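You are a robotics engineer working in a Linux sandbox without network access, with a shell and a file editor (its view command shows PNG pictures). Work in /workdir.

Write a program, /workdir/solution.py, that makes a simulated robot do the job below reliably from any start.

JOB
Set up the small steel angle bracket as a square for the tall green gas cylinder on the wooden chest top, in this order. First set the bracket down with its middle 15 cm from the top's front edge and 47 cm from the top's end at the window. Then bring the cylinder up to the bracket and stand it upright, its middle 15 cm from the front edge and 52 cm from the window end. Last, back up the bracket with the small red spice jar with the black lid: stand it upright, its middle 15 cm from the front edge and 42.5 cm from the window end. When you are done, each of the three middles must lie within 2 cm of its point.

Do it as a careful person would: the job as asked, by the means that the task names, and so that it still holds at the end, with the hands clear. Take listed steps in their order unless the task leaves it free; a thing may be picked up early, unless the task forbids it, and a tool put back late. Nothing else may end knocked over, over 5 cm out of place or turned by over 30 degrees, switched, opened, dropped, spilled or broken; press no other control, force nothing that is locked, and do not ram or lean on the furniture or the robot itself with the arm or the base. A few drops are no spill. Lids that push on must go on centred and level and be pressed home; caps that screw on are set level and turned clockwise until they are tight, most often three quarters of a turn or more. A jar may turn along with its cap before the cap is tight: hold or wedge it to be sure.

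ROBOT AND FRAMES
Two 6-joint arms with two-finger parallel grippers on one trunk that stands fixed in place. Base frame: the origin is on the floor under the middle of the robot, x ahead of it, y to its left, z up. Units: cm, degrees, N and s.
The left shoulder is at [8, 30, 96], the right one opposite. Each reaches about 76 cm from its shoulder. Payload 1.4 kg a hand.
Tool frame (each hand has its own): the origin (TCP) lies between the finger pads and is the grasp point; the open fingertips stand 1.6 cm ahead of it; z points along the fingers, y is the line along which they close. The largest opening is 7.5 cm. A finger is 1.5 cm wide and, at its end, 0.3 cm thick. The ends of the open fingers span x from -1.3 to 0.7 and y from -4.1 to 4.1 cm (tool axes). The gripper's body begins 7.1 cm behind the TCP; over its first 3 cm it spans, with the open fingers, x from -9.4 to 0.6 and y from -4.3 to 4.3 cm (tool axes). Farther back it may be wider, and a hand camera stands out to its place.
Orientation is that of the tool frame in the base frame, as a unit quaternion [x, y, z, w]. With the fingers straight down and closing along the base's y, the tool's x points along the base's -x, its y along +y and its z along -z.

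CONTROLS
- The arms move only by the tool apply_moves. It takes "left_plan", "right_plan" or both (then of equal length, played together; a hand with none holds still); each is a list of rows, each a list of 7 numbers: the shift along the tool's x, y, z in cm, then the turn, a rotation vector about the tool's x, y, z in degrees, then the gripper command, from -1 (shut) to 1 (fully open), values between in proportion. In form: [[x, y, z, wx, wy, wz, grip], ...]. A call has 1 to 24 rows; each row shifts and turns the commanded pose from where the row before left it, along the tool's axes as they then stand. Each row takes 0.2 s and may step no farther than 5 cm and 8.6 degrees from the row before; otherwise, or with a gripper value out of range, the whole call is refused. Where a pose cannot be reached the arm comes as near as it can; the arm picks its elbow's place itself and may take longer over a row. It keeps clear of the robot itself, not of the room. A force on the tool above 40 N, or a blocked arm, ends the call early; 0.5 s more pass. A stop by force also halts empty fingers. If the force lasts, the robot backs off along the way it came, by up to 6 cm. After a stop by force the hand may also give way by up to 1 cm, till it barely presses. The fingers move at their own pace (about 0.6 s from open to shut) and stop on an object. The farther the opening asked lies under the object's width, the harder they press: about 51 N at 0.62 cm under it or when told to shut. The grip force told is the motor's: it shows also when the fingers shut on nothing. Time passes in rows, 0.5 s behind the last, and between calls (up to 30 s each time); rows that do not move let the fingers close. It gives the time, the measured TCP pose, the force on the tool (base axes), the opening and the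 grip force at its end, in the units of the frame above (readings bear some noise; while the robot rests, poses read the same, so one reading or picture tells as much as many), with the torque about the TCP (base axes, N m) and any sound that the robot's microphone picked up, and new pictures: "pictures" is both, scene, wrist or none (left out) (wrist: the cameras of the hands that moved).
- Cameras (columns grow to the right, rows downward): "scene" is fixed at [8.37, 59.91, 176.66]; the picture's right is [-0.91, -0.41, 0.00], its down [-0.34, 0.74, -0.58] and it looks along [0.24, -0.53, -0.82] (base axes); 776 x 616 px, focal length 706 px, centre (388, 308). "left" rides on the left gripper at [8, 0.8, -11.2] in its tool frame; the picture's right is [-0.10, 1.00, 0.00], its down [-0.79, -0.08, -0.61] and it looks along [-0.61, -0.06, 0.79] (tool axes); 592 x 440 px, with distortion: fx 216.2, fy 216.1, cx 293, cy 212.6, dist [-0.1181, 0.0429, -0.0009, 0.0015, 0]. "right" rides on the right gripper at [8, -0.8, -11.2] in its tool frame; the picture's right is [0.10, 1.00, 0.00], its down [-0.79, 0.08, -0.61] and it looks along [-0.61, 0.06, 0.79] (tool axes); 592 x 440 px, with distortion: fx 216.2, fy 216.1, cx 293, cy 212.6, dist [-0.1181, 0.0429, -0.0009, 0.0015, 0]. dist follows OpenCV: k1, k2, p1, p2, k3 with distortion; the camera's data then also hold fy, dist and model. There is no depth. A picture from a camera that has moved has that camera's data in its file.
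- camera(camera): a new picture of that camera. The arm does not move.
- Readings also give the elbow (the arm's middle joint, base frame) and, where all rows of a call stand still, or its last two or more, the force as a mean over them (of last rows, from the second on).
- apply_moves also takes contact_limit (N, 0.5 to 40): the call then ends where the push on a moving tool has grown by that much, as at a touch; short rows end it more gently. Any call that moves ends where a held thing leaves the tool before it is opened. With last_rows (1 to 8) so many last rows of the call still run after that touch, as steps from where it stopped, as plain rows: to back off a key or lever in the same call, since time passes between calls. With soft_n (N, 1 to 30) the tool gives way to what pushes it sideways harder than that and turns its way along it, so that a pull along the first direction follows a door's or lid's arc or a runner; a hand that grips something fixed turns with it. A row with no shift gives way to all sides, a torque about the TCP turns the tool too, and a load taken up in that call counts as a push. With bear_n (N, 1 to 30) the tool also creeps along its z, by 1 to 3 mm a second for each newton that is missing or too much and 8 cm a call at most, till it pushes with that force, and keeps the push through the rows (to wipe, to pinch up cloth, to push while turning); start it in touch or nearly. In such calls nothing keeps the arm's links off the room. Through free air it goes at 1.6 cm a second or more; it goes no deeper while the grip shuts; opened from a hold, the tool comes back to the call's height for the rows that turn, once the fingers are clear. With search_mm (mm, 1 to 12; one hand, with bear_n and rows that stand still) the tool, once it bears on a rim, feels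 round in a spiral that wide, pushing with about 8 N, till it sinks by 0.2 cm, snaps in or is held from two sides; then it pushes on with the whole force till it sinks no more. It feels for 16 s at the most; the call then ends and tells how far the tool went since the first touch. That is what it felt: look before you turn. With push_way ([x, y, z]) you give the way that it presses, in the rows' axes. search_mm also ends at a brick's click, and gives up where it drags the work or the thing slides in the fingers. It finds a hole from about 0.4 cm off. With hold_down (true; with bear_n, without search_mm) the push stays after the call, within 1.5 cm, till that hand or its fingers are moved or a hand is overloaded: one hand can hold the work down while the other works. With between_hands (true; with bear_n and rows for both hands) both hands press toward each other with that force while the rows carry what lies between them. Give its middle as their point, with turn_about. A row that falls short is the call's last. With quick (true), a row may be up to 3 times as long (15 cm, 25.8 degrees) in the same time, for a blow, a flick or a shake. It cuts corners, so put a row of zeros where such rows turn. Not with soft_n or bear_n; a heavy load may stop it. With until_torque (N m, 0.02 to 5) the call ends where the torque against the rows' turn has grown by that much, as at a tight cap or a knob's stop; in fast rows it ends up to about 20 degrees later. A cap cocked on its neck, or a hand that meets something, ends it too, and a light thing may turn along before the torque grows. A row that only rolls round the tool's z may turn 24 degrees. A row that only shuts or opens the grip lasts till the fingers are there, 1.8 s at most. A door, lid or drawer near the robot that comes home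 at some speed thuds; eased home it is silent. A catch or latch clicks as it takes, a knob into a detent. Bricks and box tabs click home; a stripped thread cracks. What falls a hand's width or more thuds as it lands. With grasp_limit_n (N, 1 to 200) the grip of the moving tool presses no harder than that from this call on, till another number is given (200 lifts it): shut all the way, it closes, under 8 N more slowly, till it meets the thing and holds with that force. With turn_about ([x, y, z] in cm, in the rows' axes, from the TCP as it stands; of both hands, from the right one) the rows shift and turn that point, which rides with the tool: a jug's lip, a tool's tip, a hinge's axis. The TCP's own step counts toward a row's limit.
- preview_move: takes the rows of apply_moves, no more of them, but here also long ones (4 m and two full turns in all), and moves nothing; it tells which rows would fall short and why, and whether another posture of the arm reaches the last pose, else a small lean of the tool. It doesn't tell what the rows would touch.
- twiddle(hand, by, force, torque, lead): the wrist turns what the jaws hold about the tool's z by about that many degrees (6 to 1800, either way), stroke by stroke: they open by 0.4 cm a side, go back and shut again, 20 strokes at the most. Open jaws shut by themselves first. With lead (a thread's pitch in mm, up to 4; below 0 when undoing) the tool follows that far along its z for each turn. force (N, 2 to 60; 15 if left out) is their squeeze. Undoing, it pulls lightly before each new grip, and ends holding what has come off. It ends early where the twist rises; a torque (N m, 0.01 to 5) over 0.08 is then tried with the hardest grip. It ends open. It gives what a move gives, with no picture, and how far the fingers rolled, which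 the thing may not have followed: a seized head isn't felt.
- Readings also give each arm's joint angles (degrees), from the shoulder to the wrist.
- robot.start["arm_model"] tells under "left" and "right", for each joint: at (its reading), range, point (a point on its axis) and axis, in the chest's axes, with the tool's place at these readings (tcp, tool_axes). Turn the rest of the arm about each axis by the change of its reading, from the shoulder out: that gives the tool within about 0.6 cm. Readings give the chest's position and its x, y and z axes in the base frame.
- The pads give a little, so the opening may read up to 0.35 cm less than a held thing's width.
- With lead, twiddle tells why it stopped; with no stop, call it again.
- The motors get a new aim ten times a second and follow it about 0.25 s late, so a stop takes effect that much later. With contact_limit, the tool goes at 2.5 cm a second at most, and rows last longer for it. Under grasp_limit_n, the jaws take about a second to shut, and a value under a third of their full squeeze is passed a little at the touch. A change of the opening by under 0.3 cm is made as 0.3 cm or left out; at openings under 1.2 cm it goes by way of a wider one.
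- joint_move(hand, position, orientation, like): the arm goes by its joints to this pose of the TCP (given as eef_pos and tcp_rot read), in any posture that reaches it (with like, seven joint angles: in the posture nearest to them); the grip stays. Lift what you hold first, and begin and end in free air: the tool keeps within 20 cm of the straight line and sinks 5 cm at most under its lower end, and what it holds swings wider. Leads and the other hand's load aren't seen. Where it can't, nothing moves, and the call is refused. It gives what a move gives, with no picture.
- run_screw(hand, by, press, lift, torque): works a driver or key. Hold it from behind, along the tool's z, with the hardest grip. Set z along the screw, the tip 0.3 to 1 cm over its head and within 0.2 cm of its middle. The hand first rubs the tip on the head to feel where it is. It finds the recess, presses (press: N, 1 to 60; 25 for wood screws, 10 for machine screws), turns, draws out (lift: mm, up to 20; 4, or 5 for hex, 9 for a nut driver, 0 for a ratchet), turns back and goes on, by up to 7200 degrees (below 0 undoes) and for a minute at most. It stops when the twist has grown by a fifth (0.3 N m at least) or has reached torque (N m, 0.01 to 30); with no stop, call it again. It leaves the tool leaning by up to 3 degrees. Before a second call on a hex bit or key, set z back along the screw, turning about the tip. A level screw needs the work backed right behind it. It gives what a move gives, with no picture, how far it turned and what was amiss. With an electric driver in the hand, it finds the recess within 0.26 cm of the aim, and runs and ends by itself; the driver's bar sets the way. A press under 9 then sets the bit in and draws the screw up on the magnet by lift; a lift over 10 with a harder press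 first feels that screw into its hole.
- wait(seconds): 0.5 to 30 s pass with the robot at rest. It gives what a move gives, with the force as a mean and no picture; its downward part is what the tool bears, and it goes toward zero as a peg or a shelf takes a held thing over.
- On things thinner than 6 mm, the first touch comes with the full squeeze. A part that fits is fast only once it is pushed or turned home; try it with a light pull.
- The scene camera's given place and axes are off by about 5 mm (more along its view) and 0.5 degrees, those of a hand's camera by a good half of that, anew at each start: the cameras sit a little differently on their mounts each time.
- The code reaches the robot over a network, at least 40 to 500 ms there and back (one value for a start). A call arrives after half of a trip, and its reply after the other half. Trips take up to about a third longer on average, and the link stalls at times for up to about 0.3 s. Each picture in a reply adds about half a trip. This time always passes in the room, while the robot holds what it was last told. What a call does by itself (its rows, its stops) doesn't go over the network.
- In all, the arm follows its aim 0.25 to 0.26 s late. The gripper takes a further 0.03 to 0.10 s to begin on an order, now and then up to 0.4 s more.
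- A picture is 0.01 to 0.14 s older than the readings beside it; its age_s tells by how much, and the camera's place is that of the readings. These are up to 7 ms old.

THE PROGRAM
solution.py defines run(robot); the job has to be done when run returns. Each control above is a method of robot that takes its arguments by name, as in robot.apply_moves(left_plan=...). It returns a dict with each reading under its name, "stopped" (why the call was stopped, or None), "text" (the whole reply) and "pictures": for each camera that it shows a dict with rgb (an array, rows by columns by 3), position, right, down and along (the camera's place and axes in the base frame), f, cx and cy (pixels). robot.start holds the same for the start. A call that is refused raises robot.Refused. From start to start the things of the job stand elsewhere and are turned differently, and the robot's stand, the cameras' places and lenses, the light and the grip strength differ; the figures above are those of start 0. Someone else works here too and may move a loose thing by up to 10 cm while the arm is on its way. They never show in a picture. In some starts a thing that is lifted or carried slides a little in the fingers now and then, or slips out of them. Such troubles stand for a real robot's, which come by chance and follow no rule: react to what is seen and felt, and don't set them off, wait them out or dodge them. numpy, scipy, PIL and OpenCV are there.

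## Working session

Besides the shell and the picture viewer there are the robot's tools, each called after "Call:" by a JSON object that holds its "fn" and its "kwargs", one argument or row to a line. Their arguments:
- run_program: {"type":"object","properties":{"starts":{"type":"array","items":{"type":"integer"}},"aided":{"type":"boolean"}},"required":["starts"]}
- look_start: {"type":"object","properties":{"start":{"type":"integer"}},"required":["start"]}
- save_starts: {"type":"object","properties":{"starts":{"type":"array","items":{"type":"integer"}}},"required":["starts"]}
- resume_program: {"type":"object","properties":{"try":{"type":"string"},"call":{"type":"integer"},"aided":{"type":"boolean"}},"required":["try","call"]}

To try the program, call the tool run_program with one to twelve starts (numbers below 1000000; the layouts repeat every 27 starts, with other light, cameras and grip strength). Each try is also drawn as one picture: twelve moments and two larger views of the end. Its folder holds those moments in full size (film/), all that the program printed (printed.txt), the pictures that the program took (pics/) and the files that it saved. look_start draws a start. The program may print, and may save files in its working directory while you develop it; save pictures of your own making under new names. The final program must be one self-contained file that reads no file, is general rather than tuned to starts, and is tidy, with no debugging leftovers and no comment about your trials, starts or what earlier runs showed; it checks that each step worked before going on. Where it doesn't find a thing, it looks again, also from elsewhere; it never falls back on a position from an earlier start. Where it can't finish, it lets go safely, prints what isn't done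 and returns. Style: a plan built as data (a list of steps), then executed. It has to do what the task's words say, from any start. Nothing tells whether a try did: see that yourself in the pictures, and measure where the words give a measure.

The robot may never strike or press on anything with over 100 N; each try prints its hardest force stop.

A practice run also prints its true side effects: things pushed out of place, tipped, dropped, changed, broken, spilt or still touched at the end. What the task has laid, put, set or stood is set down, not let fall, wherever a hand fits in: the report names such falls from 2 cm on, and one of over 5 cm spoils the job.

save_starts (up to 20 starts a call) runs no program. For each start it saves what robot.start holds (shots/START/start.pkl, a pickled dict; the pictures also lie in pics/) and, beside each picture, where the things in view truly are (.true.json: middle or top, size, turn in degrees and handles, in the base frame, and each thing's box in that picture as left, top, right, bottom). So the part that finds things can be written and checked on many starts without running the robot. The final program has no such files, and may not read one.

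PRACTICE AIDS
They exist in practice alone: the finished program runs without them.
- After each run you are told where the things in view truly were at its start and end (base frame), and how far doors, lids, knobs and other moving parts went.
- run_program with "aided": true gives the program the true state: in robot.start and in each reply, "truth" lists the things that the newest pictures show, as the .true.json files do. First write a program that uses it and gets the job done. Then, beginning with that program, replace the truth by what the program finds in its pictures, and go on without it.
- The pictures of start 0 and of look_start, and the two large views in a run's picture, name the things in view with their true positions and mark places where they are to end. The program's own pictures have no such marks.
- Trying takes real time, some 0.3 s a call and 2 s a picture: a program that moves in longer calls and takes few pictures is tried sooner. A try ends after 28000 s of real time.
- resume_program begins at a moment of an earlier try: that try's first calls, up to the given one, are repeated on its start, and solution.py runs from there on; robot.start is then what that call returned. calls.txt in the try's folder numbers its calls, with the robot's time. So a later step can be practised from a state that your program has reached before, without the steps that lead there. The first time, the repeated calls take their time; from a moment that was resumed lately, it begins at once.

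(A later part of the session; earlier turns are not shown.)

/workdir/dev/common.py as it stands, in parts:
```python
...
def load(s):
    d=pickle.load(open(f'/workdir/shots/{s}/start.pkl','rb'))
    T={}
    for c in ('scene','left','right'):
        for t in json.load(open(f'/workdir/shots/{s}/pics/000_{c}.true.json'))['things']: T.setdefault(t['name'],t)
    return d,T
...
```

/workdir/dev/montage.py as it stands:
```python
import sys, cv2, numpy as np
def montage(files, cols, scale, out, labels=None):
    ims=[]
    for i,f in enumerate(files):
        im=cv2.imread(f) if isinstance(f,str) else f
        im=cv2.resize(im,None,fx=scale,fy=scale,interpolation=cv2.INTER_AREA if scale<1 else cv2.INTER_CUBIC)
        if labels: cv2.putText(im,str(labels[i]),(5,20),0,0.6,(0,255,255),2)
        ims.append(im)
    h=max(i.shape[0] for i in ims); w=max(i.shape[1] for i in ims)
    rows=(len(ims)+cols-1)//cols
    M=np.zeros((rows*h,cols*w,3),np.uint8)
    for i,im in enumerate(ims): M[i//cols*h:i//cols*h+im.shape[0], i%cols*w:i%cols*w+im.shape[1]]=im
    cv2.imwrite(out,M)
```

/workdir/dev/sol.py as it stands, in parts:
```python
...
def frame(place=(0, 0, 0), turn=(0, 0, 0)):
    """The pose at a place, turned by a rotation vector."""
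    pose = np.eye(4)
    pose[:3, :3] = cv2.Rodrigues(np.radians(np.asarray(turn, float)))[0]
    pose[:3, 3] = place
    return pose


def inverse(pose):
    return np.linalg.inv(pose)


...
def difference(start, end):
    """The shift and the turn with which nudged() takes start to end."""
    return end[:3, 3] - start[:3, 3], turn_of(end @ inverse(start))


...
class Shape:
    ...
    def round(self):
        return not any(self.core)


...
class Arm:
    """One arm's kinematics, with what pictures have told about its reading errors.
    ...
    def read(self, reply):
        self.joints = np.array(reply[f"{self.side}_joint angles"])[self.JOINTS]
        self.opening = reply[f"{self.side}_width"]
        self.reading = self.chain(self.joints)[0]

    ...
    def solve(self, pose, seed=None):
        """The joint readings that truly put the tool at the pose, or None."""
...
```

Call:
{"fn": "run_program", "kwargs": {
  "starts": [0,3],
  "aided": true
}}

```text
start 0: the program ran to its end; ended at 136 s after 84 calls; force stops 0; side effects: none; picture: runs/007_start0/film.png
truly, at the start (base frame, cm): angle bracket middle [42.0, -10.2, 90.0], turned 90.0 degrees; canning chest top top [50.0, 0.0, 88.5], turned -90.0 degrees; soda gas cylinder middle [44.1, 12.8, 98.2], turned -96.0 degrees; paprika jar middle [44.7, -17.5, 92.2], turned -19.0 degrees; spare wooden knob middle [43.0, 29.8, 89.8], turned 90.0 degrees; right canning chest top drawer middle [43.3, -25.0, 69.3], slid to 0.0 (shut 0.0, open 17.5); left canning chest top drawer middle [43.3, 25.0, 69.3], slid to 0.0 (shut 0.0, open 17.5)
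truly, at the end (base frame, cm): angle bracket middle [48.1, -3.7, 90.0], turned 90.0 degrees; canning chest top top [50.0, 0.0, 88.5], turned -90.0 degrees; soda gas cylinder middle [48.3, 0.8, 98.2], turned -108.0 degrees; paprika jar middle [48.2, -8.3, 92.2], turned -9.0 degrees; spare wooden knob middle [43.0, 29.8, 89.8], turned 90.0 degrees; right canning chest top drawer middle [43.3, -25.0, 69.3], slid to 0.0 (shut 0.0, open 17.5); left canning chest top drawer middle [43.3, 25.0, 69.3], slid to 0.0 (shut 0.0, open 17.5)
truly, parts that move: right canning chest top drawer slides from 0 (shut) to 175 (open) mm: 0 at the start, 0 to 0 on the way, 0 at the end; left canning chest top drawer slides from 0 (shut) to 175 (open) mm: 0 at the start, 0 to 0 on the way, 0 at the end
Done: the bracket, the cylinder and the jar stand at their points.

start 3: the program ran to its end; ended at 492 s after 225 calls; force stops 0; side effects: angle tipped; picture: runs/007_start3/film.png
truly, at the start (base frame, cm): angle bracket middle [45.5, -14.6, 90.0], turned -167.0 degrees; canning chest top top [55.0, 0.0, 88.5], turned -90.0 degrees; soda gas cylinder middle [52.0, 12.9, 98.2], turned 9.0 degrees; paprika jar middle [49.3, -22.6, 92.2], turned 179.0 degrees; spare wooden knob middle [48.0, 29.6, 89.8], turned 90.0 degrees; right canning chest top drawer middle [48.3, -25.0, 69.3], slid to 0.0 (shut 0.0, open 17.5); left canning chest top drawer middle [48.3, 25.0, 69.3], slid to 0.0 (shut 0.0, open 17.5)
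truly, at the end (base frame, cm): angle bracket middle [57.7, -4.8, 90.0], turned 145.0 degrees; canning chest top top [55.0, 0.0, 88.5], turned -90.0 degrees; soda gas cylinder middle [52.0, 12.9, 98.2], turned 9.0 degrees; paprika jar middle [46.3, -14.8, 92.2], turned -170.0 degrees; spare wooden knob middle [48.0, 29.6, 89.8], turned 90.0 degrees; left canning chest top drawer middle [48.3, 25.0, 69.3], slid to 0.0 (shut 0.0, open 17.5); right canning chest top drawer middle [48.3, -25.0, 69.3], slid to 0.0 (shut 0.0, open 17.5)
truly, parts that move: right canning chest top drawer slides from 0 (shut) to 175 (open) mm: 0 at the start, 0 to 0 on the way, 0 at the end; left canning chest top drawer slides from 0 (shut) to 175 (open) mm: 0 at the start, 0 to 0 on the way, 0 at the end
Trying again: the angle bracket has left the fingers.
Trying again: the angle bracket is out of sight.
Trying again: the angle bracket is out of sight.
Trying again: the angle bracket is out of sight.
Trying again: the angle bracket is out of sight.
Trying again: the angle bracket is out of sight.
Trying again: the angle bracket is out of sight.
Trying again: the angle bracket is out of sight.
Trying again: the angle bracket is out of sight.
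Trying again: the angle bracket is out of sight.
Trying again: the angle bracket is out of sight.
Trying again: the angle bracket is out of sight.
Trying again: the angle bracket is out of sight.
Trying again: the angle bracket is out of sight.
Trying again: the angle bracket is out of sight.
Trying again: the angle bracket is out of sight.
Trying again: the angle bracket is out of sight.
Trying again: the angle bracket is out of sight.
Trying again: the angle bracket is out of sight.
Trying again: the angle bracket is out of sight.
Trying again: the angle bracket is out of sight.
Trying again: the angle bracket is out of sight.
Trying again: the angle bracket is out of sight.
Not done: the angle bracket at 15 cm from the front edge and 47 cm from the window end.
Not done: the gas cylinder at 15 cm from the front edge and 52 cm from the window end.
Not done: the spice jar at 15 cm from the front edge and 42.5 cm from the window end.
```

```bash
cd /workdir/runs; cat 007_start0/trace.txt | cut -c1-200 | grep -v '^ *$' | awk 'NR>12' | sed 's/ knob.*//' | head -120
```

```text
#9 t15.3 approach.look r n1 p[35.82, -11.58, 98.19] F[-1.9, -2.5, -1.8] w2.25 g0.1  
      rerr[-1.01 -0.04 -0.23][-2.30 0.74 1.97]
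      cyli e[-0.04 -0.09 0.00] @[44.1, 12.8, 98.2] jar e[0.02 -0.26 0.05] @[44.7, -17.5, 92.2] brac e[0.11 -0.16 0.00] y-1 @[42.0, -10.2, 90.0]
#10 t17.5 approach.move r n6 p[39.02, -10.97, 95.76] F[-0.4, 1.2, 1.4] w2.25 g0.1  
#11 t18.3 approach.look r n1 p[39.02, -10.97, 95.75] F[-0.1, -0.4, 0.8] w2.25 g0.1  
      rerr[-1.07 0.07 -0.23][-2.38 0.76 2.26]
      cyli e[-0.05 -0.06 0.00] @[44.1, 12.8, 98.2] jar e[0.06 -0.20 0.05] @[44.7, -17.5, 92.2] brac e[0.16 -0.12 0.00] y-2 @[42.0, -10.2, 90.0]
#12 t20.6 approach.move r n7 p[41.68, -11.34, 91.17] F[0.0, 0.8, 2.6] w2.25 g0.0  
#13 t21.4 approach.look r n1 p[41.68, -11.34, 91.16] F[-0.1, -0.5, 1.6] w2.25 g0.1  
      rerr[-1.06 0.13 -0.23][-2.30 0.71 2.41]
      cyli e[-0.06 -0.07 0.00] @[44.1, 12.8, 98.2] jar e[-0.10 -0.14 0.05] @[44.7, -17.5, 92.2] brac e[0.30 -0.08 0.00] y-1 @[42.0, -10.2, 90.0]
#14 t23.3 grip.set_opening r n4 p[41.66, -11.31, 91.16] F[-1.1, 0.6, 2.4] w0.17 g51.1  
#15 t24.7 carry.move r n4 p[41.39, -11.46, 91.62] F[-2.2, -1.1, -1.4] w0.17 g51.1  
#16 t25.5 check_hold.look r n1 p[41.4, -11.46, 91.63] F[-0.9, -0.4, -2.5] w0.17 g51.0  
      rerr[-1.07 0.06 -0.27][-2.30 0.81 2.25] hold[0.03 1.40 0.93] lean5.4 under0.44
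      cyli e[-0.04 -0.07 0.00] @[44.1, 12.8, 98.2] jar e[-0.09 -0.13 0.05] @[44.7, -17.5, 92.2] brac e[0.16 -0.11 0.15] y0 TILT1 @[41.7, -10.4, 90.4]
#17 t27.3 carry.move r n4 p[41.5, -11.41, 92.65] F[1.6, 2.3, -0.7] w0.17 g50.9  
#18 t28.1 check_hold.look r n1 p[41.5, -11.41, 92.65] F[3.6, 1.1, -0.3] w0.17 g50.9  
      rerr[-1.02 -0.02 -0.34][-2.48 0.83 1.82] hold[-0.00 1.40 0.97] lean0.9 under1.56
      cyli e[-0.05 -0.03 0.00] @[44.1, 12.8, 98.2] jar e[0.01 -0.12 0.05] @[44.7, -17.5, 92.2] brac e[0.11 -0.04 0.18] y-0 TILT4 @[42.0, -10.5, 91.4]
#19 t31.0 carry.move r n10 p[47.29, -5.05, 93.16] F[-2.6, -3.1, -1.3] w0.17 g51.1  
#20 t31.8 check_hold.look r n1 p[47.29, -5.05, 93.16] F[-3.3, -3.5, -1.3] w0.17 g51.2  
      rerr[-0.98 -0.09 -0.30][-2.67 0.74 1.78] hold[-0.02 1.40 1.00] lean0.6 under2.10
      cyli e[-0.06 -0.04 0.00] @[44.1, 12.8, 98.2] jar e[-0.06 -0.20 0.05] @[44.7, -17.5, 92.2] brac e[0.16 -0.14 0.12] y0 TILT5 @[47.8, -4.1, 92.0]
#21 t33.7 set_down.move r n5 p[47.48, -4.68, 91.32] F[0.0, -0.2, 2.4] w0.17 g50.8  
#22 t34.5 check_hold.look r n1 p[47.47, -4.68, 91.32] F[-0.3, -0.8, 1.9] w0.17 g51.1  
      rerr[-0.93 -0.15 -0.30][-2.70 0.68 1.70] hold[-0.01 1.40 1.01] lean0.5 under0.25
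      cyli e[-0.06 -0.05 0.00] @[44.1, 12.8, 98.2] jar e[-0.26 -0.04 0.05] @[44.7, -17.5, 92.2] brac e[0.14 -0.08 0.17] y0 TILT5 @[48.0, -3.8, 90.1]
#23 t35.8 set_down.move r n2 p[47.47, -4.7, 91.24] F[-0.2, -0.3, 3.3] w0.17 g51.4  
#24 t36.6 check_hold.look r n1 p[47.47, -4.7, 91.24] F[0.7, -0.5, 3.1] w0.17 g51.2  
      rerr[-0.98 -0.09 -0.28][-2.71 0.71 1.93] hold[0.01 1.40 0.98] lean0.6 under0.21
      cyli e[0.03 0.08 0.00] @[44.1, 12.8, 98.2] jar e[-0.21 -0.00 0.05] @[44.7, -17.5, 92.2] brac e[0.13 -0.07 0.12] y0 TILT5 @[48.0, -3.8, 90.1]
#25 t38.5 let_go.set_opening r n4 p[47.47, -4.68, 91.1] F[-0.2, 0.3, 1.5] w1.76 g0.1  
#26 t41.3 let_go.move r n11 p[41.54, -4.7, 96.45] F[1.8, 0.2, -2.7] w1.76 g0.0  
#27 t44.5 travel.move r n13 p[23.09, -32.38, 102.16] F[0.3, 0.9, -2.0] w1.76 g0.0  
#28 t45.3 survey.look l n1 p[22.19, 32.03, 102.4] F[0.1, 0.2, 0.7] w7.5 g0.1  
#28 t45.3 survey.look r n1 p[23.09, -32.38, 102.17] F[0.6, 0.6, -2.8] w1.76 g0.1  
      lerr[-1.41 0.80 0.48][1.57 -2.06 -0.78] rerr[-1.04 0.47 -0.29][-1.00 0.50 2.19]
      cyli e[-0.04 -0.07 0.00] @[44.1, 12.8, 98.2] jar e[0.01 -0.29 0.05] @[44.7, -17.5, 92.2] brac e[-0.00 -0.19 0.00] y-2 @[48.1, -3.7, 90.0]
#29 t47.5 approach.set_opening l n4 p[22.19, 32.02, 102.4] F[0.7, -0.4, -0.5] w7.5 g0.1  
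#30 t50.0 travel.move l n9 p[37.24, 15.82, 103.67] F[0.7, 1.0, 2.2] w7.5 g0.0  
#31 t50.8 approach.look l n1 p[37.24, 15.82, 103.67] F[0.4, 2.1, 0.7] w7.5 g0.1  
      lerr[-1.57 0.40 0.84][0.41 -2.57 0.03]
      cyli e[0.00 -0.12 0.00] @[44.1, 12.8, 98.2] jar e[-0.04 -0.30 0.05] @[44.7, -17.5, 92.2] brac e[0.20 -0.29 0.00] y-9 @[48.1, -3.7, 90.0]
#32 t52.9 approach.move l n6 p[40.49, 14.57, 100.93] F[-3.6, 0.8, -2.0] w7.5 g0.1  
#33 t53.7 approach.look l n1 p[40.49, 14.57, 100.94] F[-3.0, -0.5, -1.8] w7.5 g0.0  
      lerr[-1.61 0.40 0.78][0.62 -2.41 -0.15]
      cyli e[0.06 0.06 0.00] @[44.1, 12.8, 98.2] jar e[0.05 -0.23 0.05] @[44.7, -17.5, 92.2] brac e[0.26 -0.13 0.00] y-11 @[48.1, -3.7, 90.0]
#34 t56.0 approach.move l n7 p[44.94, 12.82, 99.39] F[-3.4, 0.5, -1.3] w7.5 g0.1  
#35 t56.8 approach.look l n1 p[44.95, 12.83, 99.4] F[-3.9, 0.6, -1.1] w7.5 g0.0  
      lerr[-1.63 0.36 0.82][0.60 -2.41 -0.20]
      cyli e[-0.00 0.00 0.00] @[44.1, 12.8, 98.2] jar e[-0.01 -0.28 0.05] @[44.7, -17.5, 92.2] brac e[0.30 -0.22 0.00] y-13 @[48.1, -3.7, 90.0]
#36 t58.7 grip.set_opening l n4 p[45.03, 12.82, 99.41] F[-1.4, 1.2, 0.0] w5.69 g51.0  
#37 t60.1 carry.move l n4 p[44.57, 12.98, 99.48] F[-2.2, 0.2, -5.8] w5.69 g51.4  
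#38 t60.9 check_hold.look l n1 p[44.58, 13.01, 99.46] F[-1.6, 1.0, -4.1] w5.69 g50.8  
      lerr[-1.65 0.36 0.75][0.73 -2.25 -0.07] hold[1.83 0.00 0.81] lean1.9 under-0.02
      cyli e[-0.05 -0.03 0.06] @[43.7, 13.0, 98.2] jar e[0.01 -0.30 0.05] @[44.7, -17.5, 92.2] brac e[0.29 -0.33 0.00] y-13 @[48.1, -3.7, 90.0]
#39 t62.4 carry.move l n3 p[44.35, 13.06, 99.51] F[1.2, -0.6, -6.7] w5.69 g50.8  
#40 t63.2 check_hold.look l n1 p[44.34, 13.07, 99.51] F[0.9, 0.1, -6.0] w5.69 g51.4  
      lerr[-1.63 0.36 0.69][0.75 -2.17 -0.16] hold[1.82 0.00 0.83] lean1.8 under-0.03
      cyli e[0.05 -0.03 0.04] @[43.4, 13.1, 98.2] jar e[-0.01 -0.29 0.05] @[44.7, -17.5, 92.2] brac e[0.26 -0.29 0.00] y-12 @[48.1, -3.7, 90.0]
#41 t64.8 carry.move l n3 p[43.59, 13.46, 99.57] F[1.6, -0.9, -6.0] w5.69 g50.8  
#42 t65.6 check_hold.look l n1 p[43.58, 13.46, 99.57] F[1.7, -1.0, -6.0] w5.69 g50.5  
      lerr[-1.65 0.41 0.64][0.86 -2.05 -0.11] hold[1.81 0.00 0.83] lean3.2 under-0.04
      cyli e[0.04 0.01 0.09] TILT1 @[42.6, 13.5, 98.2] jar e[0.04 -0.31 0.05] @[44.7, -17.5, 92.2] brac e[0.25 -0.11 0.00] y-13 @[48.1, -3.7, 90.0]
#43 t67.1 carry.move l n3 p[43.02, 13.66, 100.59] F[3.5, -1.6, -4.5] w5.69 g51.2  
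#44 t67.9 check_hold.look l n1 p[43.02, 13.66, 100.58] F[3.4, -1.5, -4.9] w5.69 g50.7  
      lerr[-1.65 0.45 0.70][0.93 -2.11 0.01] hold[1.81 -0.00 0.83] lean1.7 under1.03
      cyli e[-0.00 0.00 0.10] TILT1 @[42.1, 13.7, 99.2] jar e[0.03 -0.29 0.05] @[44.7, -17.5, 92.2] brac e[0.27 -0.25 0.00] y-12 @[48.1, -3.7, 90.0]
#45 t70.5 carry.move l n8 p[45.5, 8.25, 101.28] F[-4.0, 2.6, -8.1] w5.69 g51.0  
#46 t71.2 check_hold.look l n1 p[45.5, 8.25, 101.29] F[-5.0, 2.0, -8.0] w5.69 g50.6  
      lerr[-1.68 0.52 0.66][0.96 -1.93 0.38] hold[1.81 -0.00 0.83] lean1.3 under1.76
      cyli e[-0.08 0.02 0.12] TILT2 @[44.7, 8.4, 99.9] jar e[0.08 -0.29 0.05] @[44.7, -17.5, 92.2] brac e[0.16 -0.25 0.00] y-5 @[48.1, -3.7, 90.0]
#47 t74.2 carry.move l n9 p[49.13, 1.15, 101.94] F[-4.9, 4.6, -9.8] w5.69 g50.6  
#48 t75.0 check_hold.look l n1 p[49.16, 1.18, 101.92] F[-4.2, 3.0, -7.4] w5.69 g50.9  
      lerr[-1.70 0.39 0.54][0.73 -2.09 -0.01] hold[1.81 -0.00 0.83] lean1.1 under2.29
      cyli e[-0.10 -0.05 0.04] TILT3 @[48.4, 1.3, 100.5] jar e[-0.12 -0.31 0.05] @[44.7, -17.5, 92.2] brac e[0.23 -0.46 0.00] y-65 @[48.1, -3.7, 90.0]
#49 t76.3 carry.move l n2 p[49.11, 1.02, 101.54] F[-1.2, 1.2, -4.2] w5.69 g51.6  
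#50 t77.1 check_hold.look l n1 p[49.11, 1.02, 101.53] F[-1.8, 0.6, -4.9] w5.69 g50.7  
      lerr[-1.65 0.49 0.60][0.81 -2.14 0.22] hold[1.78 0.00 0.87] lean1.2 under1.92
      cyli e[0.01 -0.04 0.08] TILT3 @[48.3, 1.2, 100.1] jar e[-0.05 -0.23 0.05] @[44.7, -17.5, 92.2] brac e[0.18 -0.31 0.00] y-53 @[48.1, -3.7, 90.0]
#51 t78.4 carry.move l n2 p[49.04, 1.01, 101.39] F[-0.6, 1.3, -5.5] w5.69 g51.2  
#52 t79.2 check_hold.look l n1 p[49.03, 1.01, 101.38] F[-0.2, 1.1, -4.5] w5.69 g50.9  
      lerr[-1.68 0.48 0.58][0.82 -2.06 0.12] hold[1.78 0.00 0.87] lean0.8 under1.80
      cyli e[0.05 0.04 0.14] TILT2 @[48.2, 1.1, 99.9] jar e[-0.05 -0.28 0.05] @[44.7, -17.5, 92.2] brac e[0.19 -0.35 0.00] y-53 @[48.1, -3.7, 90.0]
#53 t81.0 set_down.move l n5 p[48.93, 0.94, 99.69] F[-2.8, 2.3, -5.3] w5.69 g51.2  
#54 t81.8 check_hold.look l n1 p[48.93, 0.94, 99.7] F[-1.4, 0.2, -3.0] w5.69 g50.6  
      lerr[-1.65 0.40 0.59][0.75 -2.24 -0.06] hold[1.78 0.00 0.87] lean0.6 under0.10
      cyli e[0.04 -0.01 0.02] TILT2 @[48.1, 1.0, 98.3] jar e[-0.11 -0.04 0.05] @[44.7, -17.5, 92.2] brac e[0.36 -0.40 0.00] y-69 @[48.1, -3.7, 90.0]
#55 t83.8 let_go.set_opening l n4 p[50.33, 0.07, 102.41] F[-0.5, -0.2, -2.1] w7.29 g0.0  
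#56 t86.4 let_go.move l n10 p[44.17, 4.34, 107.64] F[2.9, -2.1, 1.5] w7.29 g0.1  
#57 t89.6 travel.move l n13 p[23.38, 31.37, 101.93] F[0.8, -0.4, 2.0] w7.29 g0.0  
#58 t90.4 survey.look l n1 p[23.38, 31.37, 101.93] F[1.0, -1.3, 2.5] w7.29 g0.0  
#58 t90.4 survey.look r n1 p[23.15, -32.39, 102.39] F[-0.4, 0.3, -1.2] w1.76 g0.1  
      lerr[-1.34 0.73 0.48][1.43 -2.21 -0.81] rerr[-1.06 0.48 -0.26][-0.96 0.52 2.13]
      cyli e[-0.02 -0.09 0.00] @[48.3, 0.8, 98.2] jar e[-0.02 -0.31 0.05] @[44.7, -17.5, 92.2] brac e[0.64 -0.74 0.00] y-79 @[48.1, -3.7, 90.0]
#59 t93.5 approach.set_opening r n4 p[23.06, -32.38, 102.44] F[-0.6, 1.5, -1.8] w6.95 g0.1  
#60 t95.7 travel.move r n8 p[37.73, -19.8, 100.1] F[-0.7, -1.2, 1.1] w6.95 g0.0  
#61 t96.5 approach.look r n1 p[37.72, -19.8, 100.09] F[-1.3, -1.5, -0.2] w6.95 g0.0  
      rerr[-0.98 0.14 -0.37][-2.39 0.15 1.61]
      cyli e[-0.07 -0.03 0.00] @[48.3, 0.8, 98.2] jar e[0.03 -0.18 0.05] @[44.7, -17.5, 92.2] brac e[0.03 -0.06 0.00] y-3 @[48.1, -3.7, 90.0]
#62 t99.4 approach.move r n6 p[40.9, -18.67, 97.35] F[-1.7, -1.5, 0.7] w6.95 g0.0  
#63 t100.2 approach.look r n1 p[40.9, -18.67, 97.34] F[-0.1, -1.4, 0.9] w6.95 g0.0  
      rerr[-0.95 0.05 -0.32][-2.44 0.13 1.59]
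      cyli e[-0.05 -0.02 0.00] @[48.3, 0.8, 98.2] jar e[0.01 -0.25 0.05] @[44.7, -17.5, 92.2] brac e[0.09 -0.11 0.00] y-11 @[48.1, -3.7, 90.0]
#64 t102.5 approach.move r n7 p[44.17, -17.39, 93.57] F[-3.8, -1.6, -0.7] w6.95 g0.0  
#65 t103.3 approach.look r n1 p[44.17, -17.39, 93.57] F[-2.8, -0.9, -1.5] w6.95 g0.0  
      rerr[-0.95 0.12 -0.39][-2.42 0.18 1.67]
      cyli e[-0.06 -0.08 0.00] @[48.3, 0.8, 98.2] jar e[-0.03 -0.17 0.05] @[44.7, -17.5, 92.2] brac? e[0.09 -0.11 0.00] y-11 @[48.1, -3.7, 90.0]
#66 t105.1 approach.move r n2 p[44.64, -17.3, 94.19] F[-2.4, -1.2, -1.4] w6.95 g0.2  
#67 t105.9 approach.look r n1 p[44.64, -17.3, 94.19] F[-2.1, -0.7, -0.4] w6.95 g0.1  
      rerr[-0.86 0.08 -0.35][-2.39 0.08 1.38]
      cyli e[-0.01 -0.14 0.00] @[48.3, 0.8, 98.2] jar e[-0.06 -0.24 0.05] @[44.7, -17.5, 92.2] brac? e[0.09 -0.11 0.00] y-11 @[48.1, -3.7, 90.0]
#68 t107.8 approach.move r n2 p[44.65, -17.34, 94.21] F[1.4, -0.6, -0.3] w6.95 g0.1  
#69 t108.6 approach.look r n1 p[44.65, -17.34, 94.22] F[0.3, 1.2, -0.8] w6.95 g0.1  
      rerr[-0.89 0.15 -0.34][-2.37 0.08 1.65]
      cyli e[-0.01 -0.15 0.00] @[48.3, 0.8, 98.2] jar e[-0.02 -0.29 0.05] @[44.7, -17.5, 92.2] brac? e[0.09 -0.11 0.00] y-11 @[48.1, -3.7, 90.0]
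#70 t111.2 grip.set_opening r n4 p[44.63, -17.29, 94.22] F[1.1, 0.6, 0.1] w4.3 g50.8  
#71 t112.6 carry.move r n4 p[44.14, -17.45, 94.69] F[-0.8, 0.5, -3.3] w4.3 g50.9  
#72 t113.4 check_hold.look r n1 p[44.15, -17.45, 94.7] F[0.6, 1.0, -3.2] w4.3 g51.5  
```

```bash
cd /workdir/runs; cat 007_start3/trace.txt | cut -c1-230 | head -64
```

```text
#1 t1.6 prepare.move l n5 p[26.76, 30.19, 97.27] F[1.8, 0.1, -0.5] w7.5 g0.2  
#2 t3.2 prepare.move r n5 p[26.62, -29.98, 97.04] F[0.5, 0.0, -1.9] w7.5 g0.1  
#3 t4.6 prepare.move l n4 p[22.29, 32.05, 102.29] F[1.6, 0.8, 1.9] w7.5 g0.0  
#4 t6.0 prepare.move r n4 p[22.36, -32.03, 102.64] F[2.0, -2.2, 3.3] w7.5 g0.0  
#5 t6.8 _run_code.prepare l n1 p[22.29, 32.05, 102.28] F[1.1, 0.7, 1.9] w7.5 g0.0  
#5 t6.8 _run_code.prepare r n1 p[22.35, -32.04, 102.64] F[1.0, -0.3, 1.7] w7.5 g0.1  
#6 t8.0 survey.look l n1 p[22.28, 32.05, 102.28] F[2.7, 0.3, 1.9] w7.5 g0.1  
#6 t8.0 survey.look r n1 p[22.35, -32.04, 102.64] F[0.9, -0.9, 1.9] w7.5 g0.0  
      lerr[0.53 -0.84 -0.69][0.65 4.09 0.30] rerr[0.61 -1.04 -0.24][-0.00 1.25 2.58]
      cyli e[-0.01 -0.05 0.00] @[52.0, 12.9, 98.2] jar e[-0.02 -0.14 0.05] @[49.3, -22.6, 92.2] brac e[-0.07 -0.06 0.00] y-2 @[45.5, -14.6, 90.0] knob e[-0.10 -0.12 0.00]
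#7 t11.3 approach.set_opening r n4 p[22.33, -32.12, 102.62] F[1.5, 0.9, 0.8] w3.8 g0.1  
#8 t14.0 travel.move r n10 p[41.04, -15.26, 98.26] F[-2.7, -2.2, -0.9] w3.8 g0.1  
#9 t14.8 approach.look r n1 p[41.04, -15.26, 98.27] F[-2.2, -2.2, -1.6] w3.8 g0.1  
      rerr[0.46 -1.63 -0.40][-2.10 1.70 2.41]
      cyli e[-0.01 0.02 0.00] @[52.0, 12.9, 98.2] jar e[-0.02 -0.14 0.05] @[49.3, -22.6, 92.2] brac e[0.09 -0.04 0.00] y0 @[45.5, -14.6, 90.0]
#10 t16.9 approach.move r n6 p[43.82, -14.3, 95.51] F[-2.4, -0.7, -0.2] w3.8 g0.1  
#11 t17.8 approach.look r n1 p[43.83, -14.31, 95.51] F[-3.5, 0.1, -0.7] w3.8 g0.0  
      rerr[0.46 -1.47 -0.32][-2.22 1.50 2.59]
      cyli e[-0.04 0.07 0.00] @[52.0, 12.9, 98.2] jar e[0.00 -0.12 0.05] @[49.3, -22.6, 92.2] brac e[0.12 -0.07 0.00] y2 @[45.5, -14.6, 90.0]
#12 t20.1 approach.move r n7 p[46.71, -13.98, 91.03] F[-0.8, -0.7, 0.4] w3.8 g0.0  
#13 t20.9 approach.look r n1 p[46.71, -13.98, 91.03] F[-1.9, -0.5, 0.6] w3.8 g0.0  
      rerr[0.48 -1.49 -0.33][-2.10 1.56 2.57]
      cyli e[-0.05 -0.06 0.00] @[52.0, 12.9, 98.2] jar e[-0.06 -0.15 0.05] @[49.3, -22.6, 92.2] brac e[0.24 -0.03 0.00] y-0 @[45.5, -14.6, 90.0]
#14 t22.9 grip.set_opening r n4 p[46.71, -13.98, 91.03] F[-1.8, 0.1, 0.4] w1.91 g49.6  
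#15 t24.4 carry.move r n4 p[46.8, -14.01, 91.73] F[-0.9, 0.1, -1.4] w1.91 g49.9  
#16 t25.2 check_hold.look r n1 p[46.8, -14.01, 91.73] F[-1.0, -0.4, -2.6] w1.91 g50.1  
      rerr[0.51 -1.48 -0.36][-2.10 1.57 2.57] hold[0.99 0.00 0.11] lean2.2 under0.63
      cyli e[0.05 0.12 0.00] @[52.0, 12.9, 98.2] jar e[-0.05 -0.15 0.05] @[49.3, -22.6, 92.2] brac e[0.20 -0.09 -0.01] y2 @[45.6, -14.6, 90.7]
#17 t26.6 carry.move r n2 p[46.94, -13.95, 93.04] F[3.8, 2.2, 1.1] w1.91 g50.4  
#18 t27.4 check_hold.look r n1 p[46.94, -13.96, 93.04] F[4.7, 1.3, 0.5] w1.91 g49.5  
      rerr[0.47 -1.47 -0.41][-2.25 1.64 2.41] hold[0.99 0.00 0.11] lean0.6 under1.94
      cyli e[0.01 0.01 0.00] @[52.0, 12.9, 98.2] jar e[-0.06 -0.13 0.05] @[49.3, -22.6, 92.2] brac e[0.21 -0.01 0.05] y2 TILT2 @[45.7, -14.6, 91.9]
#19 t30.0 carry.move r n8 p[50.36, -8.86, 93.0] F[-5.0, -4.2, -1.6] w1.91 g49.9  
#20 t30.8 check_hold.look r n1 p[50.36, -8.86, 93.01] F[-4.3, -2.9, -0.4] w1.91 g50.5  
      rerr[0.56 -1.71 -0.43][-2.52 1.69 2.06] hold[1.69 0.00 -0.25] lean28.5 under1.23
      cyli e[-0.04 0.00 0.00] @[52.0, 12.9, 98.2] jar e[-0.11 -0.18 0.05] @[49.3, -22.6, 92.2] brac e[-0.60 -0.13 -0.13] y2 TILT3 @[49.2, -9.6, 91.9]
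#21 t34.4 carry.move r n13 p[54.03, -3.26, 93.89] F[0.1, -0.8, 1.6] w1.91 g50.1  
#22 t35.2 check_hold.look r n1 p[54.03, -3.26, 93.89] F[0.3, -0.2, 2.9] w1.91 g50.2  
      rerr[0.85 -1.53 -0.80][-3.88 1.70 1.23] hold[1.69 0.00 -0.25] lean0.1 under1.58
      cyli e[-0.08 -0.03 0.00] @[52.0, 12.9, 98.2] jar e[-0.05 -0.10 0.05] @[49.3, -22.6, 92.2] brac? e[-0.51 -0.02 -0.32] y1 TILT32 @[53.7, -3.8, 91.9]
#23 t37.0 let_go.move r n4 p[54.09, -3.13, 93.97] F[-1.5, -0.2, 9.7] w1.91 g50.0  
#24 t38.6 let_go.set_opening r n4 p[54.09, -3.12, 93.96] F[-3.2, -2.7, 9.0] w3.5 g0.1  
#25 t41.2 let_go.move r n10 p[46.03, -3.14, 95.25] F[3.6, 2.3, -0.7] w3.5 g0.1  
#26 t44.6 travel.move r n14 p[21.19, -30.98, 102.2] F[0.0, 1.7, -3.0] w3.5 g0.0  
#27 t45.5 survey.look l n1 p[22.21, 31.96, 102.13] F[1.5, 0.8, 1.6] w7.5 g0.0  
#27 t45.5 survey.look r n1 p[21.19, -30.98, 102.2] F[0.0, 2.9, -1.8] w3.5 g0.0  
      lerr[0.51 -0.86 -0.77][0.56 4.19 0.40] rerr[0.48 -0.96 -0.16][-0.38 1.42 2.51]
      cyli e[-0.02 -0.02 0.00] @[52.0, 12.9, 98.2] jar e[-0.02 -0.13 0.05] @[49.3, -22.6, 92.2] brac e[-8.39 -18.65 0.00] y1 TILT90 @[57.7, -4.8, 90.0] knob e[-0.02 -0.16 0.00]
#28 t49.6 approach.set_opening r n4 p[21.18, -30.99, 102.25] F[0.2, 1.3, -1.4] w6.99 g0.0  
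#29 t52.0 travel.move r n9 p[42.08, -23.37, 99.96] F[-3.7, -1.1, -2.5] w6.99 g0.1  
#30 t52.9 approach.look r n1 p[42.07, -23.36, 99.97] F[-2.3, -1.2, -1.9] w6.99 g0.0  
      rerr[0.49 -1.33 -0.55][-2.13 1.82 1.85]
      cyli e[-0.01 0.09 0.00] @[52.0, 12.9, 98.2] jar e[-0.02 -0.17 0.05] @[49.3, -22.6, 92.2] brac e[-0.01 -0.06 0.00] y179 TILT90 @[57.7, -4.8, 90.0]
#31 t55.6 approach.move r n6 p[45.63, -23.16, 97.47] F[-3.7, -0.2, -1.5] w6.99 g0.0  
#32 t56.4 approach.look r n1 p[45.63, -23.16, 97.48] F[-3.5, 0.1, -1.2] w6.99 g0.0  
      rerr[0.54 -1.13 -0.61][-2.16 1.85 2.17]
      cyli e[-0.01 0.02 0.00] @[52.0, 12.9, 98.2] jar e[0.04 -0.01 0.05] @[49.3, -22.6, 92.2] brac e[0.02 -0.07 0.00] y179 TILT90 @[57.7, -4.8, 90.0]
#33 t58.6 approach.move r n6 p[49.22, -22.37, 94.49] F[-4.2, -0.5, -0.3] w6.99 g0.0  
#34 t59.4 approach.look r n1 p[49.22, -22.37, 94.49] F[-4.9, -0.3, -0.2] w6.99 g0.1  
      rerr[0.49 -1.20 -0.63][-2.17 1.86 1.98]
      cyli e[-0.05 0.02 0.00] @[52.0, 12.9, 98.2] jar e[-0.13 0.02 0.05] @[49.3, -22.6, 92.2] brac e[-0.01 -0.05 0.00] y178 TILT90 @[57.7, -4.8, 90.0]
#35 t61.3 grip.set_opening r n4 p[49.31, -22.33, 94.52] F[-3.8, 0.0, -0.5] w4.26 g49.9  
#36 t62.7 carry.move r n4 p[49.3, -22.38, 95.08] F[-1.6, 0.9, -2.6] w4.26 g50.2  
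#37 t63.5 check_hold.look r n1 p[49.3, -22.36, 95.09] F[-0.1, 0.2, -2.5] w4.26 g49.8  
```

```bash
cd /workdir/dev; cat > lag.py <<'EOF'
import sys,pickle
from sol import *
np.set_printoptions(precision=2,suppress=True,linewidth=220,sign=' ')
def series(name,side):
    L=pickle.load(open(f'/workdir/runs/{name}/log.pkl','rb')); arm=Arm(side,L[0][2]); 
    def rd(r):
        p=frame(r[side+'_eef_pos']); p[:3,:3]=Rotation.from_quat(r[side+'_tcp_rot']).as_matrix(); return p
    cmd=rd(L[0][2]); out=[]; prev=arm.joints.copy(); pq=prev
    for i,(a,k,r) in enumerate(L[1:],1):
        rows=k.get(side+'_plan'); arm.read(r)
        if not rows: continue
        for row in rows: cmd=cmd@frame(row[:3],row[3:6])
        if r['stopped']: cmd=rd(r)
        # lag relative to the reported pose
        q=arm.solve(cmd@inverse(rd(r))@arm.reading,arm.joints)
        out.append(dict(i=i,dq=arm.joints-prev,lag=q-arm.joints,q=arm.joints.copy(),qc=q,dqc=q-pq,cart=cmd[:3,3]-rd(r)[:3,3],w=r[side+'_width'],g=r[side+'_grasp_force'],F=np.array(r[side+'_contact_force']),still=not np.any(np.array(rows)[:,:6]),model=difference(arm.reading,rd(r)),stopped=r['stopped']))
        prev=arm.joints.copy(); pq=q
    return out,arm
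if __name__=='__main__':
    for side in sys.argv[2:]:
        S,arm=series(sys.argv[1],side)
        for s in S[:75]:
            if s['still'] and np.abs(s['dq']).max()<0.15: continue
            print(f"{s['i']:3d} dq",np.round(s['dq'],1),'lag',s['lag'],'cart',s['cart'],'w',s['w'],'F',s['F'])
        print(S[-1]['model'])
EOF
python lag.py 007_start0 left right
```

```text
  1 dq [  0.  -19.6  -2.   14.3   0.1  -0.1] lag [ 0.08 -0.57 -0.54  0.45  0.06  0.21] cart [ 0.03 -0.03  0.42] w 7.5 F [-1.  -0.7 -2. ]
  3 dq [-12.5 -27.1   5.    1.9 -10.4 -19. ] lag [-0.11 -0.22  0.27  0.55 -0.39 -0.38] cart [-0.29 -0.12 -0.15] w 7.5 F [-0.2 -1.2  1.1]
 30 dq [ 35.7  14.4   6.6 -51.7   8.1  20.2] lag [ 0.14  0.39 -0.03 -0.12  0.31  0.25] cart [ 0.08 -0.05 -0.16] w 7.5 F [ 0.7  1.   2.2]
 32 dq [-0.1  9.4 -0.8 -7.5  0.4  0.3] lag [-0.18  0.48 -1.05 -0.23 -0.12 -0.12] cart [ 0.48 -0.1   0.55] w 7.5 F [-3.6  0.8 -2. ]
 34 dq [-0.2 11.  -4.4 -8.   0.1  0.1] lag [-0.29  0.52 -0.78 -0.47 -0.34 -0.43] cart [ 0.5  -0.05  0.36] w 7.5 F [-3.4  0.5 -1.3]
 36 dq [-0.1  0.1  0.  -0.1 -0.3 -0.2] lag [-0.16  0.42 -0.76 -0.22 -0.08 -0.29] cart [ 0.41 -0.05  0.34] w 5.69 F [-1.4  1.2  0. ]
 37 dq [ 0.   0.1 -2.1  4.4  0.   0. ] lag [-0.22 -0.48 -1.4  -1.26 -0.14 -0.29] cart [ 0.85 -0.2   1.77] w 5.69 F [-2.2  0.2 -5.8]
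 39 dq [ 0.  -0.3 -0.2  1.   0.   0. ] lag [-0.21 -1.95 -1.57 -1.97 -0.07 -0.24] cart [ 0.96 -0.24  3.17] w 5.69 F [ 1.2 -0.6 -6.7]
 41 dq [-0.1 -1.2  0.   2.5 -0.1 -0.1] lag [-0.05 -2.43 -2.13 -3.95  0.03 -0.31] cart [ 1.55 -0.58  4.54] w 5.69 F [ 1.6 -0.9 -6. ]
 43 dq [ 0.1 -2.6  1.1  0.   0.   0. ] lag [-0.09 -2.38 -1.51 -6.42  0.11 -0.12] cart [ 1.84 -0.67  4.89] w 5.69 F [ 3.5 -1.6 -4.5]
 45 dq [ 5.4  9.3 -9.7 -0.7  0.8 -0.4] lag [ 0.19 -1.37 -2.85 -6.63  0.07 -0.43] cart [ 2.14 -1.27  5.47] w 5.69 F [-4.   2.6 -8.1]
 47 dq [  4.7  13.7 -16.3   1.4  -1.2  -0.9] lag [-0.03 -1.66 -2.81 -5.81 -0.03 -0.36] cart [ 1.77 -1.1   5.64] w 5.69 F [-4.9  4.6 -9.8]
 49 dq [ 0.1  0.5  0.   0.  -0.1  0.6] lag [ 0.25 -1.73 -1.72 -6.88  0.32  0.34] cart [ 1.65 -1.27  5.2 ] w 5.69 F [-1.2  1.2 -4.2]
 51 dq [ 0.1  0.1  0.   0.1  0.4  0.5] lag [ 0.07 -1.72 -1.59 -6.21 -0.21  0.38] cart [ 1.51 -1.17  4.83] w 5.69 F [-0.6  1.3 -5.5]
 53 dq [ 0.   0.7  2.8 -3.  -0.7  0. ] lag [ 0.02 -1.39 -1.5  -6.18  0.    0.36] cart [ 1.67 -1.15  4.43] w 5.69 F [-2.8  2.3 -5.3]
 55 dq [ 0.  -0.6 -0.6 -5.4  0.   0. ] lag [ 0.09 -0.83 -0.84 -0.88  0.11  0.37] cart [ 0.27 -0.28  1.71] w 7.29 F [-0.5 -0.2 -2.1]
 56 dq [ -0.3 -18.8  11.2   4.7  -0.3  -0.1] lag [-0.03 -0.71  0.46  0.66 -0.05  0.26] cart [-0.36  0.22 -0.05] w 7.29 F [ 2.9 -2.1  1.5]
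 57 dq [-42.8 -31.6  11.5  61.2  -6.8 -16.4] lag [-0.22  0.1   0.15  0.35 -0.12 -0.47] cart [-0.17  0.04 -0.14] w 7.29 F [ 0.8 -0.4  2. ]
 84 dq [-0.1  0.   0.2  0.1 -0.1  0. ] lag [-0.11  0.03 -0.01  0.2  -0.07 -0.47] cart [-0.07  0.04 -0.02] w 7.29 F [ 0.5  0.8  0.7]
(array([-0.01,  0.01, -0.02]), array([-0.03,  0.07, -0.01]))
  2 dq [  2.7 -19.4  -2.3  14.6   1.5   2.5] lag [ 0.36 -0.45 -0.52  0.4   0.43  0.46] cart [ 0.04  0.05  0.37] w 7.5 F [ 0.6 -0.2 -2.2]
  4 dq [-25.3 -26.9   4.8   2.2 -11.5 -32.5] lag [-0.49 -0.36  0.43  0.32 -0.46 -0.66] cart [-0.26 -0.   -0.18] w 7.5 F [ 2.1 -0.4  1.7]
  7 dq [ 0.  -0.5  0.2  0.  -0.1 -0.2] lag [-0.52  0.12  0.26  0.24 -0.36 -0.49] cart [-0.14 -0.05 -0.2 ] w 2.25 F [-0.5 -0.6  0.5]
  8 dq [ 48.9  38.  -12.9 -25.9  30.4  56. ] lag [ 0.21  0.72 -0.87  0.14  0.5   0.24] cart [ 0.28  0.21  0.1 ] w 2.25 F [-2.7 -2.7 -2.4]
 10 dq [-2.1  5.4  0.8 -8.8 -0.5 -2.9] lag [-0.04  0.41  0.36 -0.34 -0.18 -0.08] cart [-0.04 -0.01 -0.43] w 2.25 F [-0.4  1.2  1.4]
 12 dq [ -3.3   6.9   2.8 -10.1  -1.9  -2.3] lag [ 0.03  0.65  0.23 -0.24  0.01 -0.07] cart [-0.08 -0.03 -0.53] w 2.25 F [ 0.   0.8  2.6]
 15 dq [ 0.   0.  -1.6  2.9  0.   0. ] lag [-0.05 -0.32 -0.61  0.25 -0.01 -0.12] cart [ 0.23  0.1   0.52] w 0.17 F [-2.2 -1.1 -1.4]
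 17 dq [ 1.  -3.5  3.7 -4.7  2.4 -0.2] lag [ 0.2  -0.94  0.61 -0.8   0.35 -0.2 ] cart [ 0.02  0.04  0.42] w 0.17 F [ 1.6  2.3 -0.7]
 19 dq [  3.   15.9 -20.8   3.3   1.3   0.2] lag [ 0.24  0.53 -0.64  0.16  0.25 -0.02] cart [ 0.1   0.24 -0.05] w 0.17 F [-2.6 -3.1 -1.3]
 21 dq [ 0.3  1.9  1.4 -3.2  0.   0.1] lag [ 0.19  0.87 -0.22  0.05  0.2   0.12] cart [-0.04  0.11 -0.57] w 0.17 F [ 0.  -0.2  2.4]
 23 dq [-0.1  0.1  0.   0.   0.   0. ] lag [ 0.17  0.98  0.49 -0.48  0.18  0.14] cart [-0.17  0.   -1.  ] w 0.17 F [-0.2 -0.3  3.3]
 25 dq [ 0.   0.2  0.   0.   0.   0. ] lag [ 0.17  0.87  0.34 -0.21  0.27  0.35] cart [-0.17 -0.02 -0.86] w 1.76 F [-0.2  0.3  1.5]
 26 dq [  5.3 -10.7   1.1  13.3   2.9   4.9] lag [ 0.14 -0.84 -0.21  0.25  0.2   0.23] cart [-0.04  0.05  0.71] w 1.76 F [ 1.8  0.2 -2.7]
 27 dq [-56.1 -51.7  25.3  31.7 -36.7 -55.5] lag [-0.56 -0.58 -0.41  0.42 -0.63 -0.4 ] cart [-0.1   0.01  0.34] w 1.76 F [ 0.3  0.9 -2. ]
 58 dq [ 0.  -0.2 -0.3  0.   0.   0. ] lag [-0.54 -0.4  -0.07  0.39 -0.61 -0.43] cart [-0.16  0.02  0.11] w 1.76 F [-0.4  0.3 -1.2]
 59 dq [-0.3 -0.2  0.   0.2 -0.3  0. ] lag [-0.13 -0.12 -0.1   0.24 -0.17 -0.25] cart [-0.07  0.01  0.06] w 6.95 F [-0.6  1.5 -1.8]
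 60 dq [ 31.7  15.7   8.4 -47.5  10.4  20. ] lag [ 0.04  0.02  0.43 -0.76  0.07  0.21] cart [ 0.08  0.05 -0.11] w 6.95 F [-0.7 -1.2  1.1]
 62 dq [ 0.5  8.8  0.5 -9.6  0.6  0.5] lag [ 0.12  0.35  0.12 -0.52  0.04  0.51] cart [ 0.09  0.14 -0.16] w 6.95 F [-1.7 -1.5  0.7]
 64 dq [ 0.3 11.3 -1.2 -9.5  0.2  0.8] lag [ 0.02  0.4  -0.75 -0.3  -0.01  0.3 ] cart [ 0.43  0.18  0.33] w 6.95 F [-3.8 -1.6 -0.7]
 66 dq [ 0.   0.  -0.9  0.1 -0.1 -0.1] lag [ 0.06  0.12 -0.49  0.04 -0.07  0.03] cart [ 0.19  0.13  0.24] w 6.95 F [-2.4 -1.2 -1.4]
 68 dq [-0.2  0.   0.   0.  -0.3 -0.3] lag [ 0.14 -0.23 -0.08  0.34  0.13  0.03] cart [-0.08  0.05  0.12] w 6.95 F [ 1.4 -0.6 -0.3]
 71 dq [ 0.  -0.7 -1.6  4.   0.   0. ] lag [-0.   -0.75 -0.96  0.07 -0.1  -0.09] cart [ 0.43  0.16  1.14] w 4.3 F [-0.8  0.5 -3.3]
 73 dq [ 0.  -1.4 -0.4  0.8  0.   0. ] lag [ 0.09 -0.95 -0.53 -0.5   0.15  0.04] cart [ 0.39  0.14  1.14] w 4.3 F [ 0.2 -0.4 -3.6]
 75 dq [ 5.1  6.4 -7.3  0.1  0.6  0.3] lag [ 0.32 -0.03 -0.45 -0.91  0.15 -0.04] cart [ 0.39  0.37  0.6 ] w 4.3 F [-3.8 -1.2 -1.5]
 77 dq [ 4.5  8.7 -9.2  0.9 -0.5 -0.3] lag [ 0.23  0.19 -0.59 -0.59  0.04 -0.08] cart [ 0.33  0.36  0.42] w 4.3 F [-2.9 -2.6 -0.6]
 79 dq [ 0.1  1.2  2.2 -3.4  0.1  0. ] lag [ 0.08  0.47  0.08 -1.19 -0.2   0.01] cart [ 0.24  0.26 -0.09] w 4.3 F [ 0.5  0.2  1.9]
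 82 dq [ -0.1 -17.2   5.8  10.7  -0.1  -0.1] lag [-0.07 -0.56  0.32  0.24 -0.22 -0.08] cart [-0.22 -0.1   0.09] w 5.9 F [ 2.3  1.1  0.8]
 83 dq [-41.8 -31.8   3.9  53.8 -10.3 -21.3] lag [-0.2  -0.62 -0.14 -0.04 -0.43 -0.11] cart [ 0.    0.06  0.25] w 5.9 F [ 0.5  1.9 -0.8]
(array([-0.01, -0.03,  0.01]), array([ 0.02, -0.07, -0.02]))
```

```bash
cd /workdir/dev; python - <<'EOF'
import cv2
from montage import montage
ims=[];lab=[]
for n,ids in (('007_start3',(13,16,18,20,22)),('007_start0',(13,16,18,20,22))):
    for i in ids:
        im=cv2.imread(f'/workdir/runs/{n}/pics/{i:03d}_right.png')[110:260,215:365]; ims.append((255*(im/255.)**0.7).astype('uint8')); lab.append(i)
montage(ims,5,2.2,'/tmp/m1.png',lab)
EOF
```

```text
[ WARN:0@0.015] global loadsave.cpp:275 findDecoder imread_('/workdir/runs/007_start3/pics/016_right.png'): can't open/read file: check file path/integrity
Traceback (most recent call last):
  File "<stdin>", line 6, in <module>
TypeError: 'NoneType' object is not subscriptable
```

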